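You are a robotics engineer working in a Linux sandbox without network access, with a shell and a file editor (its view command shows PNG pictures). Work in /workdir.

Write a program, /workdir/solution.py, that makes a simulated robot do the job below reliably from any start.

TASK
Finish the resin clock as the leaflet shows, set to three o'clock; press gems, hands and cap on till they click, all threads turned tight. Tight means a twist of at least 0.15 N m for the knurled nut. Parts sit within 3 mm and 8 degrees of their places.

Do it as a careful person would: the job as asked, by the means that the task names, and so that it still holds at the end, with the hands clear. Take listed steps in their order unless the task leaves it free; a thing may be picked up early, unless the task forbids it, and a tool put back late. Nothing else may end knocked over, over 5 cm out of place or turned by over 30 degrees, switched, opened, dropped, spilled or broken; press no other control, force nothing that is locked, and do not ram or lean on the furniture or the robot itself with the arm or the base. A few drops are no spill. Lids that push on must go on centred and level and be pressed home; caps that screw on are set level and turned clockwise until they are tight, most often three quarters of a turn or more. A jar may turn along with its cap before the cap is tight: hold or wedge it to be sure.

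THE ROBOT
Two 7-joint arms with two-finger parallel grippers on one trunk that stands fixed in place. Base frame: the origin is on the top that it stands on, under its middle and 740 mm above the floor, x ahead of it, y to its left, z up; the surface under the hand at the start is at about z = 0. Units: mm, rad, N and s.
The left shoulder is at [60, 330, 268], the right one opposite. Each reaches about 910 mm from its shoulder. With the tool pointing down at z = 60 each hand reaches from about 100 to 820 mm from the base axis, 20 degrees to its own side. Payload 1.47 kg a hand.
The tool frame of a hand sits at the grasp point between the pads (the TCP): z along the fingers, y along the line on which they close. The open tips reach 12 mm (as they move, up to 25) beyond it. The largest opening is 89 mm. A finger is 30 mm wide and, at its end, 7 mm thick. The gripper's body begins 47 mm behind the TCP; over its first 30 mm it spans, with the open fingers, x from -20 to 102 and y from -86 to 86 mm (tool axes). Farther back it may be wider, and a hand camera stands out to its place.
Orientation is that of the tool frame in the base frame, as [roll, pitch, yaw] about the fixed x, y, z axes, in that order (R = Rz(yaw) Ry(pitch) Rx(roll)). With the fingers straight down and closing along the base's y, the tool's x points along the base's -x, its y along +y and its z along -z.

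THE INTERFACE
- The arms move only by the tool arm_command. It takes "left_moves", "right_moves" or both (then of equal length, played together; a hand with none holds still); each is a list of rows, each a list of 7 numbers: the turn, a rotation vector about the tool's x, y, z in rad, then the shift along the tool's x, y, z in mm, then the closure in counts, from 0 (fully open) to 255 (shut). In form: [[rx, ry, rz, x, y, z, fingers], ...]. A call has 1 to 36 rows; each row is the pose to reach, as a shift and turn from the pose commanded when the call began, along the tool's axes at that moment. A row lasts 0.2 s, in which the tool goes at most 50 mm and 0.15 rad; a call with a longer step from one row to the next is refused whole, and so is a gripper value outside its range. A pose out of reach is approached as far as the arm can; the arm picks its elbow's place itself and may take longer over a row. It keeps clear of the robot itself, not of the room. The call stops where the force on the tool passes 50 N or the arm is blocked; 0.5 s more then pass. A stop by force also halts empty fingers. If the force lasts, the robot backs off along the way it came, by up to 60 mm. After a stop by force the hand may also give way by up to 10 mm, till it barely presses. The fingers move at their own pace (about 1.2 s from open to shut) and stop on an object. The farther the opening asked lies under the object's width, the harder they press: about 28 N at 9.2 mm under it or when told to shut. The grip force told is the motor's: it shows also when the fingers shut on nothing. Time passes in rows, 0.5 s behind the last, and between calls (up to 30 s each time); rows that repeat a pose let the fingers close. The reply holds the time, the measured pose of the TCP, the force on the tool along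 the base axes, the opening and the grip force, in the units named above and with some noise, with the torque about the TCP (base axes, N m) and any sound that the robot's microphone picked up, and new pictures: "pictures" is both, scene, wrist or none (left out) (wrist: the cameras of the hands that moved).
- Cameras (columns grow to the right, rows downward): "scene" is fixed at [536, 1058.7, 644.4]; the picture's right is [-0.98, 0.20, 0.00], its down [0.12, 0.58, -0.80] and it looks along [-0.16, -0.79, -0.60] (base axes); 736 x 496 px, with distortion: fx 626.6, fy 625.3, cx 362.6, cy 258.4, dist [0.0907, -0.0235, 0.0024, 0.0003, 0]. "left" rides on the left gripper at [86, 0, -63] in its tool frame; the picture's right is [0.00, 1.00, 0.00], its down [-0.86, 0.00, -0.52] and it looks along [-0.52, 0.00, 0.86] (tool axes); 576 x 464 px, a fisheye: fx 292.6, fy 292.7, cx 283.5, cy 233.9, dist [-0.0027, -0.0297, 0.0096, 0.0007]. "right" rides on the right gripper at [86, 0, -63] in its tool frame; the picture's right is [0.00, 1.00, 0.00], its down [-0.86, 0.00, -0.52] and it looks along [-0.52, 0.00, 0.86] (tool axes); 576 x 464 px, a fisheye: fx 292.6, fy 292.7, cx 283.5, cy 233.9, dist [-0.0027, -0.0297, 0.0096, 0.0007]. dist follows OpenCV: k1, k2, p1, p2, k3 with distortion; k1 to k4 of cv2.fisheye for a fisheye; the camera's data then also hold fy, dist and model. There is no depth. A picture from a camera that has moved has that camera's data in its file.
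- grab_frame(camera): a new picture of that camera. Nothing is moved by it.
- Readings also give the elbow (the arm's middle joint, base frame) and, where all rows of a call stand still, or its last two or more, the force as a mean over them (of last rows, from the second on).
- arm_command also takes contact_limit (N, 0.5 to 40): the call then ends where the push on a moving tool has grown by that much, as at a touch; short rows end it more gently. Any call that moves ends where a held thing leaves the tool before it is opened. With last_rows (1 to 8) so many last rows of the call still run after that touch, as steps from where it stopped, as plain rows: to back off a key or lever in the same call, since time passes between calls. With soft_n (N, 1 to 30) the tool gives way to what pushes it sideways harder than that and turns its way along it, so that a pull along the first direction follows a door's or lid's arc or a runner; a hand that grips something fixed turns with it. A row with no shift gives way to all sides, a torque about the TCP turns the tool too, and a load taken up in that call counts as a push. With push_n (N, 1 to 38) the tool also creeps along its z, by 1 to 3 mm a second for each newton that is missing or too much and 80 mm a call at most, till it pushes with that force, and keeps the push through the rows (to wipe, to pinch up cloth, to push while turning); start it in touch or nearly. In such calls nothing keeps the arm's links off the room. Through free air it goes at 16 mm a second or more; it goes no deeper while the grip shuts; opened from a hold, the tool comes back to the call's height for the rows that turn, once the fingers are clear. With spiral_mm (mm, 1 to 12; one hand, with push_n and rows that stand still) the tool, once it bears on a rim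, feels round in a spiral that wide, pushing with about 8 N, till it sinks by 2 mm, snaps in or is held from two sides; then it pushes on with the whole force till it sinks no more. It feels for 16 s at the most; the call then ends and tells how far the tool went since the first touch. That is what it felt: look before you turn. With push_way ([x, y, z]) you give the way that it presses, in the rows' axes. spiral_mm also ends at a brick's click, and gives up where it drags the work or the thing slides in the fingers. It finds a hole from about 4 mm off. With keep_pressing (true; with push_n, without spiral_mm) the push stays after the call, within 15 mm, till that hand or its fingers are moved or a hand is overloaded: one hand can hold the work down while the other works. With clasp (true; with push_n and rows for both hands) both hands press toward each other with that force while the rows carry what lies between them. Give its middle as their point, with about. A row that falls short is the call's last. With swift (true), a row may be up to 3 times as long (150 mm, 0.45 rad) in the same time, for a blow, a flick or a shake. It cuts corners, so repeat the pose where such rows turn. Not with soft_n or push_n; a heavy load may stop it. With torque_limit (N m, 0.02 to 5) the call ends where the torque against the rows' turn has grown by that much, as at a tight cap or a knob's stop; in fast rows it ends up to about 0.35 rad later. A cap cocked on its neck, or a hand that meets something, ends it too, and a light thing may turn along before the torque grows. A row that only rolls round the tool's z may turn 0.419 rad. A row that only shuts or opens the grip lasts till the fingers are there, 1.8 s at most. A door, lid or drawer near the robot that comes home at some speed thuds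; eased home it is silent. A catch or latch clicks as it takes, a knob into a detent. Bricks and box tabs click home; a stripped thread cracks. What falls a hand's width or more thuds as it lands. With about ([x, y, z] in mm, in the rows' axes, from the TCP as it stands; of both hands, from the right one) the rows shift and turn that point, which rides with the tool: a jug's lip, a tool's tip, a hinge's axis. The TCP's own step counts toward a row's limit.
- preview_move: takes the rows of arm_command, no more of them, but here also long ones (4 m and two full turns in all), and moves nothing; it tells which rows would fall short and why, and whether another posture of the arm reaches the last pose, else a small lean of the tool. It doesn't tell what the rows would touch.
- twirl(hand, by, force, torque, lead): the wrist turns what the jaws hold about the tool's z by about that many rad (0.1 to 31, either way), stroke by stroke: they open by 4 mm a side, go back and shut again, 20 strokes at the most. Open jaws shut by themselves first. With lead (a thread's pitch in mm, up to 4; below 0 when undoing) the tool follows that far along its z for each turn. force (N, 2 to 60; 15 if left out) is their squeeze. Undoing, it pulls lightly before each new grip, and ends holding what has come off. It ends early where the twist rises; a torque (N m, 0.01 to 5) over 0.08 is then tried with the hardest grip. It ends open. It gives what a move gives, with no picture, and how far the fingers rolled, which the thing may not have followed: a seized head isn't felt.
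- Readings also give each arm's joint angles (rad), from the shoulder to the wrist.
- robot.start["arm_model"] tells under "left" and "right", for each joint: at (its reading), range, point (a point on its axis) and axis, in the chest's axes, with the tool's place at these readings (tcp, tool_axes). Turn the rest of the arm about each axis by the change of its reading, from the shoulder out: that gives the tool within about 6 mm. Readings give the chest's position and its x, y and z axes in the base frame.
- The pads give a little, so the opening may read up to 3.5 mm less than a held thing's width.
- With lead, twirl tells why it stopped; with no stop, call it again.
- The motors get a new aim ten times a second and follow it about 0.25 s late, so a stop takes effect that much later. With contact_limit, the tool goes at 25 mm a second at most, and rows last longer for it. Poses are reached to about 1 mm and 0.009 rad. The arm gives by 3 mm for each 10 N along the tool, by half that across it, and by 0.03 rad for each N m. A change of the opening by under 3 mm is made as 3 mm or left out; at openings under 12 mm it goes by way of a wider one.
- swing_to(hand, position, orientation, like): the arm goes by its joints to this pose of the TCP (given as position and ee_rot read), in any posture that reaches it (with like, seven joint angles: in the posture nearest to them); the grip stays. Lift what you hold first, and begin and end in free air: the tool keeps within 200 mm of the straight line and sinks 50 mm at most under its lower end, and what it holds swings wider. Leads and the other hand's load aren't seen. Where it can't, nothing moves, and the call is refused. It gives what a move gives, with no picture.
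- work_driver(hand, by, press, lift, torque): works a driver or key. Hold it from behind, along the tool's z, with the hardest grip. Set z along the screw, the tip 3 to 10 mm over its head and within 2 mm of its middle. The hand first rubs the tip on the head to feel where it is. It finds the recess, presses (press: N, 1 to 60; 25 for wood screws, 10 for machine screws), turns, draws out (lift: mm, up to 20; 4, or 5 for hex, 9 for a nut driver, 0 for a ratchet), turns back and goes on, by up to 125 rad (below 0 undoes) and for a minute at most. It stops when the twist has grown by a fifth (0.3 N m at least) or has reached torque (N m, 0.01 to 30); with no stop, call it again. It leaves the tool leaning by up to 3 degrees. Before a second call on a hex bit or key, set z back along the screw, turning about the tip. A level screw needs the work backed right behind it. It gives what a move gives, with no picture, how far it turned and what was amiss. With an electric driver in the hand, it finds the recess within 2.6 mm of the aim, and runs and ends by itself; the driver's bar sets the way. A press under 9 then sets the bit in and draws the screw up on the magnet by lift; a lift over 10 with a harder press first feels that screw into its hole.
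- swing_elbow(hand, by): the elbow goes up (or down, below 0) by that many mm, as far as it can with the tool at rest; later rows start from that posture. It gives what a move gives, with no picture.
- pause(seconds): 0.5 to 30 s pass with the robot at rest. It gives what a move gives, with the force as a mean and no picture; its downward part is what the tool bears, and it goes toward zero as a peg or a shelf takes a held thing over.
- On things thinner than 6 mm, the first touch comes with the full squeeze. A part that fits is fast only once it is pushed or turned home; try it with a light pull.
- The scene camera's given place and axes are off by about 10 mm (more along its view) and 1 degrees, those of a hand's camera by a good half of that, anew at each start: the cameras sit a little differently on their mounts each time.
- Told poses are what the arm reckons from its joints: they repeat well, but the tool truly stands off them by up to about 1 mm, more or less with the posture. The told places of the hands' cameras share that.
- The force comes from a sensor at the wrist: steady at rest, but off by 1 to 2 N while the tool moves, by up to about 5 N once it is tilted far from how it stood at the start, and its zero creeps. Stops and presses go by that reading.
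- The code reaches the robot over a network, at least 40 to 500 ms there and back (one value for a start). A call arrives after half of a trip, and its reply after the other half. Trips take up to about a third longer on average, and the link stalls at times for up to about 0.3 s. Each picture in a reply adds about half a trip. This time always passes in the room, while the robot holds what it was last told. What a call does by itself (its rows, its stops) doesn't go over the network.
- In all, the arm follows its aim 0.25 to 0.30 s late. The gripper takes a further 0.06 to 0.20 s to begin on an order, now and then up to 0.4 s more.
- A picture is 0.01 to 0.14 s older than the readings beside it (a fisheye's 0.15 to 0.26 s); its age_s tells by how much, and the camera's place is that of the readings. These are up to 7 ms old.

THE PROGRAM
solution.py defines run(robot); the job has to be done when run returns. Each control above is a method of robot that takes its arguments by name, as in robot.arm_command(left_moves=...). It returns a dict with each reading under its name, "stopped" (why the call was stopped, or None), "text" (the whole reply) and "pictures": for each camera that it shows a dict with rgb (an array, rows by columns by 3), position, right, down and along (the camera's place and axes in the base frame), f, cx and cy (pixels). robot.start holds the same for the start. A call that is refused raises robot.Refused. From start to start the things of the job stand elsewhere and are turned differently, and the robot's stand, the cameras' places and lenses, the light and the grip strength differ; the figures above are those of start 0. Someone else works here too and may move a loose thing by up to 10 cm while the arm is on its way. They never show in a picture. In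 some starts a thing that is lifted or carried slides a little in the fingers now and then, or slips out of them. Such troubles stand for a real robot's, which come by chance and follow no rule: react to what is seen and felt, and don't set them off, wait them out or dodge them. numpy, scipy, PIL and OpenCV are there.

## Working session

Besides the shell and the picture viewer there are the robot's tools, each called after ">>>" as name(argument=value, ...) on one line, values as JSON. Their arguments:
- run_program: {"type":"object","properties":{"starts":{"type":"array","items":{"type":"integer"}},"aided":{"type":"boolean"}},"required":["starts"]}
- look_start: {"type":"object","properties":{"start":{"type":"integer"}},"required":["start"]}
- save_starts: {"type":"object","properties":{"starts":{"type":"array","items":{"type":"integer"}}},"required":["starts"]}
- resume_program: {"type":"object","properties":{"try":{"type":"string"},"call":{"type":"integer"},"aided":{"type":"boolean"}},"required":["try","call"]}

Start 0 reads:
t: 0.0
left_position: [421.0, 428.8, 298.7]
left_ee_rot: [-3.142, 0.0, 3.142]
left_wrist_force: [0.0, 0.0, 0.0]
left_wrist_torque: [0.0, 0.0, 0.0]
left_finger_gap: 88.9
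left_grip_force: 0.1
left_joint angles: [-0.778, -0.394, 0.429, 2.189, 0.166, 1.319, 2.723]
left_elbow: [27.1, 266.1, 557.0]
right_position: [387.3, 55.0, 310.8]
right_ee_rot: [3.142, 0.0, -3.14]
right_wrist_force: [0.0, 0.0, 0.0]
right_wrist_torque: [0.0, 0.0, 0.0]
right_finger_gap: 88.9
right_grip_force: 0.0
right_joint angles: [0.766, 0.087, 0.106, 1.7, -0.009, 1.354, -2.271]
right_elbow: [112.0, -272.2, 555.1]
chest position: [0.1, -0.0, 267.9]
chest axes: [[1.0, 0.0002, 0.0], [-0.0002, 1.0, 0.0], [0.0, 0.0, 1.0]]
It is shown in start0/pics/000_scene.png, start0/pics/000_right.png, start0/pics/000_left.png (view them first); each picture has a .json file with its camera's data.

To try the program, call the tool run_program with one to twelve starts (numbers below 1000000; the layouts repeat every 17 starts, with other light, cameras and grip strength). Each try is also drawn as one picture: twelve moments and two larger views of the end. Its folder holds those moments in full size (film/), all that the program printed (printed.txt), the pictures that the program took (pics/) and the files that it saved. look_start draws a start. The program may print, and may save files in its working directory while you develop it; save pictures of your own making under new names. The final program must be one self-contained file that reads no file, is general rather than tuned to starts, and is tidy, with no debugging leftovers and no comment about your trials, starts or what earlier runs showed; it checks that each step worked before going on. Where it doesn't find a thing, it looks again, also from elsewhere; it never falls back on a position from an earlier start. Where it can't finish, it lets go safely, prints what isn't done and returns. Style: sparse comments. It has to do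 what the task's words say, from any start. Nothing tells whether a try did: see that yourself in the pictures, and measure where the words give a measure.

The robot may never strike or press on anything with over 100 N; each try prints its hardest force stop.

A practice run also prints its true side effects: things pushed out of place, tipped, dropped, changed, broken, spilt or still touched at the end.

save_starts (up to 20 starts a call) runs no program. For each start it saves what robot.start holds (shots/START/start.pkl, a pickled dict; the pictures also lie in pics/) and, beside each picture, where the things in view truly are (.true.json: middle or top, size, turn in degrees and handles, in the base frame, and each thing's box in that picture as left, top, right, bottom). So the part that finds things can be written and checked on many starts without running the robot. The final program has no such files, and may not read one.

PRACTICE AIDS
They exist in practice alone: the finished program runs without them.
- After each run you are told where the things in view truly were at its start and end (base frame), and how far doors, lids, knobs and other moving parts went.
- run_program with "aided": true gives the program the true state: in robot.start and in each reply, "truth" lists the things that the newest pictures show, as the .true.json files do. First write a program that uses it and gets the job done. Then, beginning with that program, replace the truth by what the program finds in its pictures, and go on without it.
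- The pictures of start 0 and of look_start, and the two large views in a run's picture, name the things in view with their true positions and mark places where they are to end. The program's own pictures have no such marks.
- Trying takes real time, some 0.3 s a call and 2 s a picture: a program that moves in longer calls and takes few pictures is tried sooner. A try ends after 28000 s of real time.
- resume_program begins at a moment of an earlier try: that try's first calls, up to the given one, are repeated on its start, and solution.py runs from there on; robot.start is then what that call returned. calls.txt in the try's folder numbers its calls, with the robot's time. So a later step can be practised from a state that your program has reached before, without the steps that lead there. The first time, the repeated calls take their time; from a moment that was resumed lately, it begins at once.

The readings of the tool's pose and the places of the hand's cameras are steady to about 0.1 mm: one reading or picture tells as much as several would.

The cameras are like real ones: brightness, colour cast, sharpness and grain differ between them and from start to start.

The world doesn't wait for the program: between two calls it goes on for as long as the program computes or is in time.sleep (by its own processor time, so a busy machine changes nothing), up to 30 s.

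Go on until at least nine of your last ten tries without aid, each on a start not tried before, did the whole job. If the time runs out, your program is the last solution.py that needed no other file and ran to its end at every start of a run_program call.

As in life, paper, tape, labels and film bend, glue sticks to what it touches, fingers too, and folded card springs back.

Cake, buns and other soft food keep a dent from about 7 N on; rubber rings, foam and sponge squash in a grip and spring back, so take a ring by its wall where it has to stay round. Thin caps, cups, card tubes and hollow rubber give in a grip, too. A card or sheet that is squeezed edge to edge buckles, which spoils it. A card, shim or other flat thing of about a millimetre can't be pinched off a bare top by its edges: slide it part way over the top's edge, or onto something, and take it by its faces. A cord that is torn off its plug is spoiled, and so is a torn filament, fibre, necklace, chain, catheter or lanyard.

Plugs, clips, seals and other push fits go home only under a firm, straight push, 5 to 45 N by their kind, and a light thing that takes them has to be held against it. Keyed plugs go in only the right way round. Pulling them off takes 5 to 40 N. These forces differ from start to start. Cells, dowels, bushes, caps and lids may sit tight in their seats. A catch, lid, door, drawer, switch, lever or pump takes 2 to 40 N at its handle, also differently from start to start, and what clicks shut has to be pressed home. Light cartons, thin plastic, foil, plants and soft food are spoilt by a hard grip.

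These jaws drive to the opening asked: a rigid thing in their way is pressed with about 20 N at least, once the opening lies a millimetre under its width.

```bash
cd /workdir; ls -laR . | head -60; cat start0/pics/*.json; python3 -c "import sys,numpy,scipy,cv2;print(sys.version,numpy.__version__,scipy.__version__,cv2.__version__)"; nproc; free -g
```

```text
.:
total 16
drwxr-xr-x  4 agent agent 4096 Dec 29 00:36 .
drwxr-xr-x 22 root  root  4096 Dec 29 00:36 ..
drwxr-xr-x  2 agent agent 4096 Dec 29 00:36 pics
drwxr-xr-x  3 agent agent 4096 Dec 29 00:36 start0

./pics:
total 8
drwxr-xr-x 2 agent agent 4096 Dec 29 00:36 .
drwxr-xr-x 4 agent agent 4096 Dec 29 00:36 ..

./start0:
total 12
drwxr-xr-x 3 agent agent 4096 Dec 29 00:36 .
drwxr-xr-x 4 agent agent 4096 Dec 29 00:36 ..
drwxr-xr-x 2 agent agent 4096 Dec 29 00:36 pics

./start0/pics:
total 1340
drwxr-xr-x 2 agent agent   4096 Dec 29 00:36 .
drwxr-xr-x 3 agent agent   4096 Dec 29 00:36 ..
-rw-r--r-- 1 agent agent    271 Jan  1  1970 000_left.json
-rw-r--r-- 1 agent agent 365042 Jan  1  1970 000_left.png
-rw-r--r-- 1 agent agent    265 Jan  1  1970 000_right.json
-rw-r--r-- 1 agent agent 456640 Jan  1  1970 000_right.png
-rw-r--r-- 1 agent agent    270 Jan  1  1970 000_scene.json
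-rw-r--r-- 1 agent agent 521718 Jan  1  1970 000_scene.png
{"position": [335.6, 428.6, 361.7], "right": [0.0005, 1.0, -0.0004], "down": [0.8562, -0.0002, 0.5167], "along": [0.5167, -0.0006, -0.8562], "f": 292.6, "cx": 283.5, "cy": 233.9, "fy": 292.7, "dist": [-0.0027, -0.0297, 0.0096, 0.0007], "model": "fisheye", "age_s": 0.218}{"position": [301.0, 54.7, 374.1], "right": [-0.0008, 1.0, -0.001], "down": [0.856, 0.0011, 0.517], "along": [0.517, -0.0004, -0.856], "f": 292.6, "cx": 283.5, "cy": 233.9, "fy": 292.7, "dist": [-0.0027, -0.0297, 0.0096, 0.0007], "model": "fisheye", "age_s": 0.201}{"position": [536.0, 1058.7, 644.4], "right": [-0.9788, 0.2047, 0.0], "down": [0.122, 0.5834, -0.803], "along": [-0.1644, -0.786, -0.596], "f": 626.6, "cx": 362.6, "cy": 258.4, "fy": 625.3, "dist": [0.0907, -0.0235, 0.0024, 0.0003, 0], "model": "radial", "age_s": 0.037}3.13.15 (main, Aug  5 2026, 12:25:43) [GCC 15.3.0] 2.3.5 1.16.1 4.12.0
2
               total        used        free      shared  buff/cache   available
Mem:               3           0           3           0           0           3
Swap:              0           0           0
```

View /workdir/start0/pics/000_scene.png

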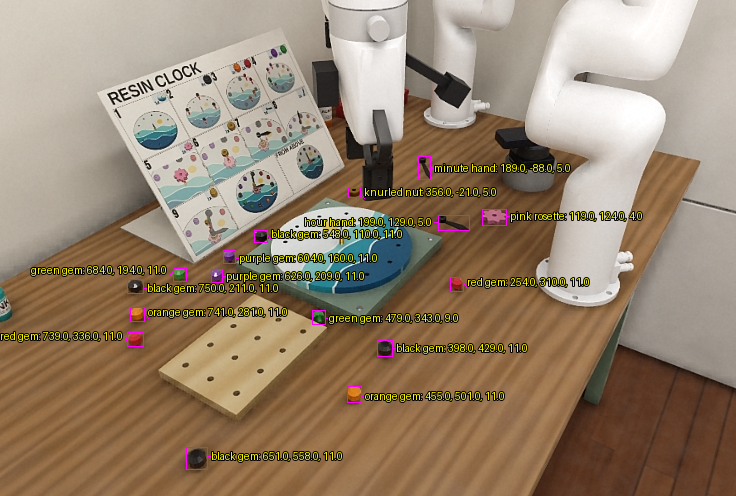

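View /workdir/start0/pics/000_right.png

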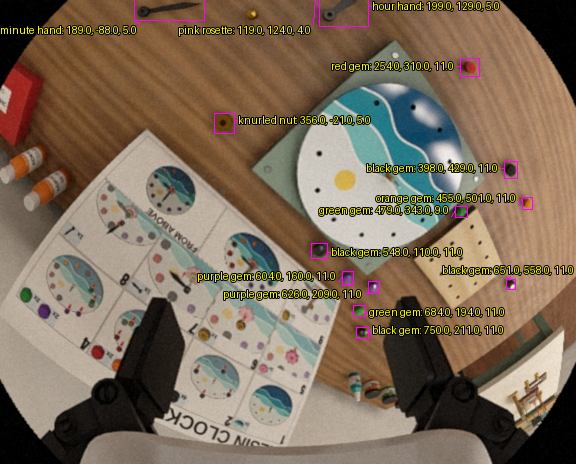

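View /workdir/start0/pics/000_left.png

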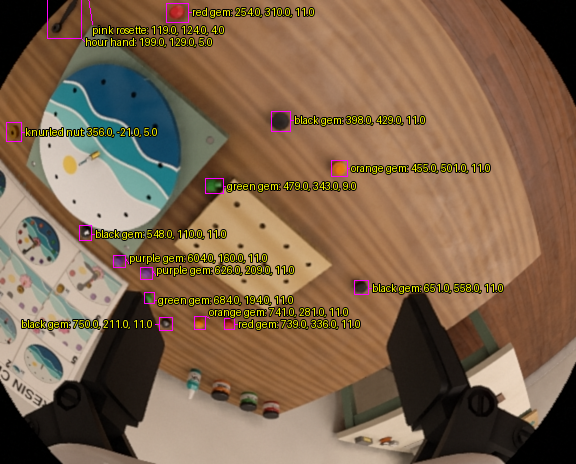

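>>> save_starts(starts=[0,1,2,3,4,5,6,7,8,9,10,11,12,13,14,15,16])

```text
shots/0: start.pkl, pics/000_scene.true.json, pics/000_right.true.json, pics/000_left.true.json
shots/1: start.pkl, pics/000_scene.true.json, pics/000_right.true.json, pics/000_left.true.json
shots/2: start.pkl, pics/000_scene.true.json, pics/000_right.true.json, pics/000_left.true.json
shots/3: start.pkl, pics/000_scene.true.json, pics/000_right.true.json, pics/000_left.true.json
shots/4: start.pkl, pics/000_scene.true.json, pics/000_right.true.json, pics/000_left.true.json
shots/5: start.pkl, pics/000_scene.true.json, pics/000_right.true.json, pics/000_left.true.json
shots/6: start.pkl, pics/000_scene.true.json, pics/000_right.true.json, pics/000_left.true.json
shots/7: start.pkl, pics/000_scene.true.json, pics/000_right.true.json, pics/000_left.true.json
shots/8: start.pkl, pics/000_scene.true.json, pics/000_right.true.json, pics/000_left.true.json
shots/9: start.pkl, pics/000_scene.true.json, pics/000_right.true.json, pics/000_left.true.json
shots/10: start.pkl, pics/000_scene.true.json, pics/000_right.true.json, pics/000_left.true.json
shots/11: start.pkl, pics/000_scene.true.json, pics/000_right.true.json, pics/000_left.true.json
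shots/12: start.pkl, pics/000_scene.true.json, pics/000_right.true.json, pics/000_left.true.json
shots/13: start.pkl, pics/000_scene.true.json, pics/000_right.true.json, pics/000_left.true.json
shots/14: start.pkl, pics/000_scene.true.json, pics/000_right.true.json, pics/000_left.true.json
shots/15: start.pkl, pics/000_scene.true.json, pics/000_right.true.json, pics/000_left.true.json
shots/16: start.pkl, pics/000_scene.true.json, pics/000_right.true.json, pics/000_left.true.json
```

```bash
cd /workdir; ls -R shots/0; for c in scene right left; do echo $c; cat shots/0/pics/000_$c.true.json; echo; done; python3 -c "
import pickle
d=pickle.load(open('shots/0/start.pkl','rb'))
for k,v in d.items():
    if k=='pictures':
        for c,p in v.items(): print(c,{a:(b if a!='rgb' else b.shape) for a,b in p.items()})
    else: print(k,repr(v))
"
```

```text
shots/0:
pics
start.pkl

shots/0/pics:
000_left.json
000_left.png
000_left.true.json
000_right.json
000_right.png
000_right.true.json
000_scene.json
000_scene.png
000_scene.true.json
scene
{"time_s": 0.0, "things": [{"name": "pink rosette", "centre": [119.0, 124.0, 4.0], "size": [45.0, 45.0, 8.0], "yaw": 130.0, "tilt": 0, "foot_top_z": [0.0, 8.0], "box": [482, 209, 506, 225]}, {"name": "red gem", "centre": [254.0, 310.0, 11.0], "size": [18.0, 18.0, 21.0], "yaw": 5.0, "tilt": 0, "foot_top_z": [0.0, 21.0], "box": [450, 277, 463, 291]}, {"name": "red gem", "centre": [739.0, 336.0, 11.0], "size": [18.0, 18.0, 21.0], "yaw": 1.0, "tilt": 0, "foot_top_z": [0.0, 21.0], "box": [127, 332, 143, 346]}, {"name": "black gem", "centre": [750.0, 211.0, 11.0], "size": [22.0, 22.0, 21.0], "yaw": 57.0, "tilt": 0, "foot_top_z": [0.0, 21.0], "box": [127, 279, 143, 293]}, {"name": "orange gem", "centre": [741.0, 281.0, 11.0], "size": [18.0, 18.0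, 21.0], "yaw": -9.0, "tilt": 0, "foot_top_z": [0.0, 21.0], "box": [130, 307, 144, 321]}, {"name": "orange gem", "centre": [455.0, 501.0, 11.0], "size": [18.0, 18.0, 21.0], "yaw": -150.0, "tilt": 0, "foot_top_z": [0.0, 21.0], "box": [347, 386, 361, 402]}, {"name": "black gem", "centre": [651.0, 558.0, 11.0], "size": [22.0, 22.0, 21.0], "yaw": -73.0, "tilt": 0, "foot_top_z": [0.0, 21.0], "box": [186, 447, 207, 469]}, {"name": "green gem", "centre": [479.0, 343.0, 9.0], "size": [18.0, 18.0, 21.0], "yaw": -178.0, "tilt": 90, "foot_top_z": [-1.0, 19.0], "box": [312, 310, 325, 324]}, {"name": "green gem", "centre": [684.0, 194.0, 11.0], "size": [18.0, 18.0, 21.0], "yaw": -11.0, "tilt": 0, "foot_top_z": [0.0, 21.0], "box": [173, 268, 186, 281]}, {"name": "black gem", "centre": [398.0, 429.0, 11.0], "size": [22.0, 22.0, 21.0], "yaw": 122.0, "tilt": 0, "foot_top_z": [0.0, 21.0], "box": [377, 340, 392, 356]}, {"name": "purple gem", "centre": [604.0, 160.0, 11.0], "size": [18.0, 18.0, 21.0], "yaw": 66.0, "tilt": 0, "foot_top_z": [0.0, 21.0], "box": [223, 250, 235, 263]}, {"name": "purple gem", "centre": [626.0, 209.0, 11.0], "size": [18.0, 18.0, 21.0], "yaw": -168.0, "tilt": 0, "foot_top_z": [0.0, 21.0], "box": [211, 269, 222, 282]}, {"name": "black gem", "centre": [548.0, 110.0, 11.0], "size": [22.0, 22.0, 21.0], "yaw": -149.0, "tilt": 0, "foot_top_z": [0.0, 21.0], "box": [254, 230, 267, 242]}, {"name": "knurled nut", "centre": [356.0, -21.0, 5.0], "size": [24.0, 24.0, 9.0], "yaw": -36.0, "tilt": 0, "foot_top_z": [0.0, 9.0], "box": [348, 187, 360, 197]}, {"name": "hour hand", "centre": [199.0, 129.0, 5.0], "size": [64.0, 16.0, 9.0], "yaw": 134.0, "tilt": 0, "foot_top_z": [0.0, 9.0], "box": [438, 215, 469, 230]}, {"name": "minute hand", "centre": [189.0, -88.0, 5.0], "size": [16.0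, 88.0, 9.0], "yaw": -3.0, "tilt": 0, "foot_top_z": [0.0, 9.0], "box": [418, 156, 430, 179]}]}
right
{"time_s": 0.0, "things": [{"name": "pink rosette", "centre": [119.0, 124.0, 4.0], "size": [45.0, 45.0, 8.0], "yaw": 130.0, "tilt": 0, "foot_top_z": [0.0, 8.0], "box": [317, -62, 362, -29]}, {"name": "red gem", "centre": [254.0, 310.0, 11.0], "size": [18.0, 18.0, 21.0], "yaw": 5.0, "tilt": 0, "foot_top_z": [0.0, 21.0], "box": [460, 58, 479, 76]}, {"name": "red gem", "centre": [739.0, 336.0, 11.0], "size": [18.0, 18.0, 21.0], "yaw": 1.0, "tilt": 0, "foot_top_z": [0.0, 21.0]}, {"name": "black gem", "centre": [750.0, 211.0, 11.0], "size": [22.0, 22.0, 21.0], "yaw": 57.0, "tilt": 0, "foot_top_z": [0.0, 21.0], "box": [356, 327, 368, 338]}, {"name": "orange gem", "centre": [741.0, 281.0, 11.0], "size": [18.0, 18.0, 21.0], "yaw": -9.0, "tilt": 0, "foot_top_z": [0.0, 21.0]}, {"name": "orange gem", "centre": [455.0, 501.0, 11.0], "size": [18.0, 18.0, 21.0], "yaw": -150.0, "tilt": 0, "foot_top_z": [0.0, 21.0], "box": [522, 197, 532, 209]}, {"name": "black gem", "centre": [651.0, 558.0, 11.0], "size": [22.0, 22.0, 21.0], "yaw": -73.0, "tilt": 0, "foot_top_z": [0.0, 21.0], "box": [506, 279, 515, 289]}, {"name": "green gem", "centre": [479.0, 343.0, 9.0], "size": [18.0, 18.0, 21.0], "yaw": -178.0, "tilt": 90, "foot_top_z": [-1.0, 19.0], "box": [455, 206, 467, 217]}, {"name": "green gem", "centre": [684.0, 194.0, 11.0], "size": [18.0, 18.0, 21.0], "yaw": -11.0, "tilt": 0, "foot_top_z": [0.0, 21.0], "box": [353, 305, 365, 316]}, {"name": "black gem", "centre": [398.0, 429.0, 11.0], "size": [22.0, 22.0, 21.0], "yaw": 122.0, "tilt": 0, "foot_top_z": [0.0, 21.0], "box": [504, 161, 517, 178]}, {"name": "purple gem", "centre": [604.0, 160.0, 11.0], "size": [18.0, 18.0, 21.0], "yaw": 66.0, "tilt":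 0, "foot_top_z": [0.0, 21.0], "box": [342, 271, 353, 285]}, {"name": "purple gem", "centre": [626.0, 209.0, 11.0], "size": [18.0, 18.0, 21.0], "yaw": -168.0, "tilt": 0, "foot_top_z": [0.0, 21.0], "box": [368, 281, 379, 293]}, {"name": "black gem", "centre": [548.0, 110.0, 11.0], "size": [22.0, 22.0, 21.0], "yaw": -149.0, "tilt": 0, "foot_top_z": [0.0, 21.0], "box": [311, 243, 327, 258]}, {"name": "knurled nut", "centre": [356.0, -21.0, 5.0], "size": [24.0, 24.0, 9.0], "yaw": -36.0, "tilt": 0, "foot_top_z": [0.0, 9.0], "box": [214, 113, 234, 133]}, {"name": "hour hand", "centre": [199.0, 129.0, 5.0], "size": [64.0, 16.0, 9.0], "yaw": 134.0, "tilt": 0, "foot_top_z": [0.0, 9.0], "box": [319, -12, 368, 26]}, {"name": "minute hand", "centre": [189.0, -88.0, 5.0], "size": [16.0, 88.0, 9.0], "yaw": -3.0, "tilt": 0, "foot_top_z": [0.0, 9.0], "box": [134, -7, 204, 20]}]}
left
{"time_s": 0.0, "things": [{"name": "pink rosette", "centre": [119.0, 124.0, 4.0], "size": [45.0, 45.0, 8.0], "yaw": 130.0, "tilt": 0, "foot_top_z": [0.0, 8.0], "box": [40, -45, 88, -3]}, {"name": "red gem", "centre": [254.0, 310.0, 11.0], "size": [18.0, 18.0, 21.0], "yaw": 5.0, "tilt": 0, "foot_top_z": [0.0, 21.0], "box": [166, 3, 188, 22]}, {"name": "red gem", "centre": [739.0, 336.0, 11.0], "size": [18.0, 18.0, 21.0], "yaw": 1.0, "tilt": 0, "foot_top_z": [0.0, 21.0], "box": [224, 318, 234, 329]}, {"name": "black gem", "centre": [750.0, 211.0, 11.0], "size": [22.0, 22.0, 21.0], "yaw": 57.0, "tilt": 0, "foot_top_z": [0.0, 21.0], "box": [159, 317, 172, 330]}, {"name": "orange gem", "centre": [741.0, 281.0, 11.0], "size": [18.0, 18.0, 21.0], "yaw": -9.0, "tilt": 0, "foot_top_z": [0.0, 21.0], "box": [194, 316, 205, 329]}, {"name": "orange gem", "centre": [455.0, 501.0, 11.0], "size": [18.0, 18.0, 21.0], "yaw":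 -150.0, "tilt": 0, "foot_top_z": [0.0, 21.0], "box": [331, 160, 347, 176]}, {"name": "black gem", "centre": [651.0, 558.0, 11.0], "size": [22.0, 22.0, 21.0], "yaw": -73.0, "tilt": 0, "foot_top_z": [0.0, 21.0], "box": [354, 280, 368, 294]}, {"name": "green gem", "centre": [479.0, 343.0, 9.0], "size": [18.0, 18.0, 21.0], "yaw": -178.0, "tilt": 90, "foot_top_z": [-1.0, 19.0], "box": [205, 178, 223, 193]}, {"name": "green gem", "centre": [684.0, 194.0, 11.0], "size": [18.0, 18.0, 21.0], "yaw": -11.0, "tilt": 0, "foot_top_z": [0.0, 21.0], "box": [144, 292, 154, 303]}, {"name": "black gem", "centre": [398.0, 429.0, 11.0], "size": [22.0, 22.0, 21.0], "yaw": 122.0, "tilt": 0, "foot_top_z": [0.0, 21.0], "box": [271, 111, 290, 131]}, {"name": "purple gem", "centre": [604.0, 160.0, 11.0], "size": [18.0, 18.0, 21.0], "yaw": 66.0, "tilt": 0, "foot_top_z": [0.0, 21.0], "box": [113, 255, 125, 267]}, {"name": "purple gem", "centre": [626.0, 209.0, 11.0], "size": [18.0, 18.0, 21.0], "yaw": -168.0, "tilt": 0, "foot_top_z": [0.0, 21.0], "box": [140, 267, 152, 279]}, {"name": "black gem", "centre": [548.0, 110.0, 11.0], "size": [22.0, 22.0, 21.0], "yaw": -149.0, "tilt": 0, "foot_top_z": [0.0, 21.0], "box": [79, 225, 91, 240]}, {"name": "knurled nut", "centre": [356.0, -21.0, 5.0], "size": [24.0, 24.0, 9.0], "yaw": -36.0, "tilt": 0, "foot_top_z": [0.0, 9.0], "box": [6, 122, 21, 141]}, {"name": "hour hand", "centre": [199.0, 129.0, 5.0], "size": [64.0, 16.0, 9.0], "yaw": 134.0, "tilt": 0, "foot_top_z": [0.0, 9.0], "box": [47, -6, 81, 38]}, {"name": "minute hand", "centre": [189.0, -88.0, 5.0], "size": [16.0, 88.0, 9.0], "yaw": -3.0, "tilt": 0, "foot_top_z": [0.0, 9.0]}]}
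stopped None
text 't: 0.0\nleft_position: [421.0, 428.8, 298.7]\nleft_ee_rot: [-3.142, 0.0, 3.142]\nleft_wrist_force: [0.0, 0.0, 0.0]\nleft_wrist_torque: [0.0, 0.0, 0.0]\nleft_finger_gap: 88.9\nleft_grip_force: 0.1\nleft_joint angles: [-0.778, -0.394, 0.429, 2.189, 0.166, 1.319, 2.723]\nleft_elbow: [27.1, 266.1, 557.0]\nright_position: [387.3, 55.0, 310.8]\nright_ee_rot: [3.142, 0.0, -3.14]\nright_wrist_force: [0.0, 0.0, 0.0]\nright_wrist_torque: [0.0, 0.0, 0.0]\nright_finger_gap: 88.9\nright_grip_force: 0.0\nright_joint angles: [0.766, 0.087, 0.106, 1.7, -0.009, 1.354, -2.271]\nright_elbow: [112.0, -272.2, 555.1]\nchest position: [0.1, -0.0, 267.9]\nchest axes: [[1.0, 0.0002, 0.0], [-0.0002, 1.0, 0.0], [0.0, 0.0, 1.0]]'
t 0.0
left_position [421.0, 428.8, 298.7]
left_ee_rot [-3.142, 0.0, 3.142]
left_wrist_force [0.0, 0.0, 0.0]
left_wrist_torque [0.0, 0.0, 0.0]
left_finger_gap 88.9
left_grip_force 0.1
left_joint angles [-0.778, -0.394, 0.429, 2.189, 0.166, 1.319, 2.723]
left_elbow [27.1, 266.1, 557.0]
right_position [387.3, 55.0, 310.8]
right_ee_rot [3.142, 0.0, -3.14]
right_wrist_force [0.0, 0.0, 0.0]
right_wrist_torque [0.0, 0.0, 0.0]
right_finger_gap 88.9
right_grip_force 0.0
right_joint angles [0.766, 0.087, 0.106, 1.7, -0.009, 1.354, -2.271]
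right_elbow [112.0, -272.2, 555.1]
chest position [0.1, -0.0, 267.9]
chest axes [[1.0, 0.0002, 0.0], [-0.0002, 1.0, 0.0], [0.0, 0.0, 1.0]]
scene {'position': array([ 536. , 1058.7,  644.4]), 'right': array([-0.9788,  0.2047,  0.    ]), 'down': array([ 0.122 ,  0.5834, -0.803 ]), 'along': array([-0.1644, -0.786 , -0.596 ]), 'f': 626.6, 'cx': 362.6, 'cy': 258.4, 'fy': 625.3, 'dist': array([ 0.0907, -0.0235,  0.0024,  0.0003,  0.    ]), 'model': 'radial', 'age_s': 0.037, 'rgb': (496, 736, 3)}
right {'position': array([301. ,  54.7, 374.1]), 'right': array([-8.e-04,  1.e+00, -1.e-03]), 'down': array([0.856 , 0.0011, 0.517 ]), 'along': array([ 5.17e-01, -4.00e-04, -8.56e-01]), 'f': 292.6, 'cx': 283.5, 'cy': 233.9, 'fy': 292.7, 'dist': array([-0.0027, -0.0297,  0.0096,  0.0007]), 'model': 'fisheye', 'age_s': 0.201, 'rgb': (464, 576, 3)}
left {'position': array([335.6, 428.6, 361.7]), 'right': array([ 5.e-04,  1.e+00, -4.e-04]), 'down': array([ 8.562e-01, -2.000e-04,  5.167e-01]), 'along': array([ 5.167e-01, -6.000e-04, -8.562e-01]), 'f': 292.6, 'cx': 283.5, 'cy': 233.9, 'fy': 292.7, 'dist': array([-0.0027, -0.0297,  0.0096,  0.0007]), 'model': 'fisheye', 'age_s': 0.218, 'rgb': (464, 576, 3)}
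arm_model {'left': {'at': [-0.77877, -0.39462, 0.4297, 2.18812, 0.16581, 1.31929, 2.72184], 'range': [[-3.05433, 3.05433], [-2.02458, 2.05949], [-3.05433, 3.05433], [-0.05236, 3.15905], [-3.05433, 3.05433], [-1.65806, 3.10669], [-3.05433, 3.05433]], 'point': [[60.0, 330.0, 0.0], [60.0, 330.0, 0.0], [-20.2, 250.9, 270.5], [26.6, 266.3, 288.9], [352.0, 397.7, 277.5], [352.0, 397.7, 277.5], [421.3, 428.7, 180.4]], 'axis': [[0.0, 0.0, -1.0], [-0.7024, 0.7118, 0.0], [0.2736, 0.27, -0.9232], [-0.3648, 0.9172, 0.1602], [-0.8841, -0.3952, 0.2494], [-0.408, 0.913, 0.0003], [0.0007, 0.0, 1.0]], 'slides': [False, False, False, False, False, False, False], 'tcp': [421.2, 428.7, 30.6], 'tool_axes': [[-1.0, -0.0006, 0.0007], [-0.0006, 1.0, 0.0], [-0.0007, 0.0, -1.0]]}, 'right': {'at': [0.7655, 0.08814, 0.10612, 1.69943, -0.00942, 1.35472, -2.26998], 'range': [[-3.05433, 3.05433], [-2.02458, 2.05949], [-3.05433, 3.05433], [-0.05236, 3.15905], [-3.05433, 3.05433], [-1.65806, 3.10669], [-3.05433, 3.05433]], 'point': [[60.0, -330.0, 0.0], [60.0, -330.0, 0.0], [78.6, -312.1, 291.9], [112.2, -272.1, 287.3], [338.4, -3.5, 289.5], [338.4, -3.5, 289.5], [387.2, 54.8, 192.5]], 'axis': [[0.0, 0.0, 1.0], [-0.6929, 0.7211, 0.0], [0.0634, 0.061, 0.9961], [-0.765, 0.6439, 0.0093], [0.6274, 0.7485, -0.2145], [-0.7664, 0.6424, 0.0001], [-0.0001, 0.0, -1.0]], 'slides': [False, False, False, False, False, False, False], 'tcp': [387.2, 54.8, 42.7], 'tool_axes': [[-1.0, -0.0016, 0.0001], [-0.0016, 1.0, 0.0], [-0.0001, 0.0, -1.0]]}}
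```

```bash
cd /workdir; mkdir -p v; python3 -c "
import cv2,numpy as np
for k,grp in enumerate([range(0,6),range(6,12),range(12,17)]):
    ims=[]
    for s in grp:
        im=cv2.imread(f'shots/{s}/pics/000_scene.png'); print(s,im.shape)
        im=cv2.resize(im,(736,496))
        cv2.putText(im,str(s),(10,30),0,1,(0,0,255),2); ims.append(im)
    while len(ims)<6: ims.append(np.zeros_like(ims[0]))
    cv2.imwrite(f'v/scenes{k}.png',np.vstack([np.hstack(ims[i:i+2]) for i in (0,2,4)]))
im=cv2.imread('shots/0/pics/000_scene.png')
cv2.imwrite('v/leaf0.png',cv2.resize(im[20:280,90:360],None,fx=5,fy=5,interpolation=cv2.INTER_CUBIC))
"

```

```text
0 (496, 736, 3)
1 (496, 736, 3)
2 (496, 736, 3)
3 (496, 736, 3)
4 (496, 736, 3)
5 (496, 736, 3)
6 (496, 736, 3)
7 (496, 736, 3)
8 (496, 736, 3)
9 (496, 736, 3)
10 (496, 736, 3)
11 (496, 736, 3)
12 (496, 736, 3)
13 (496, 736, 3)
14 (496, 736, 3)
15 (496, 736, 3)
16 (496, 736, 3)
```

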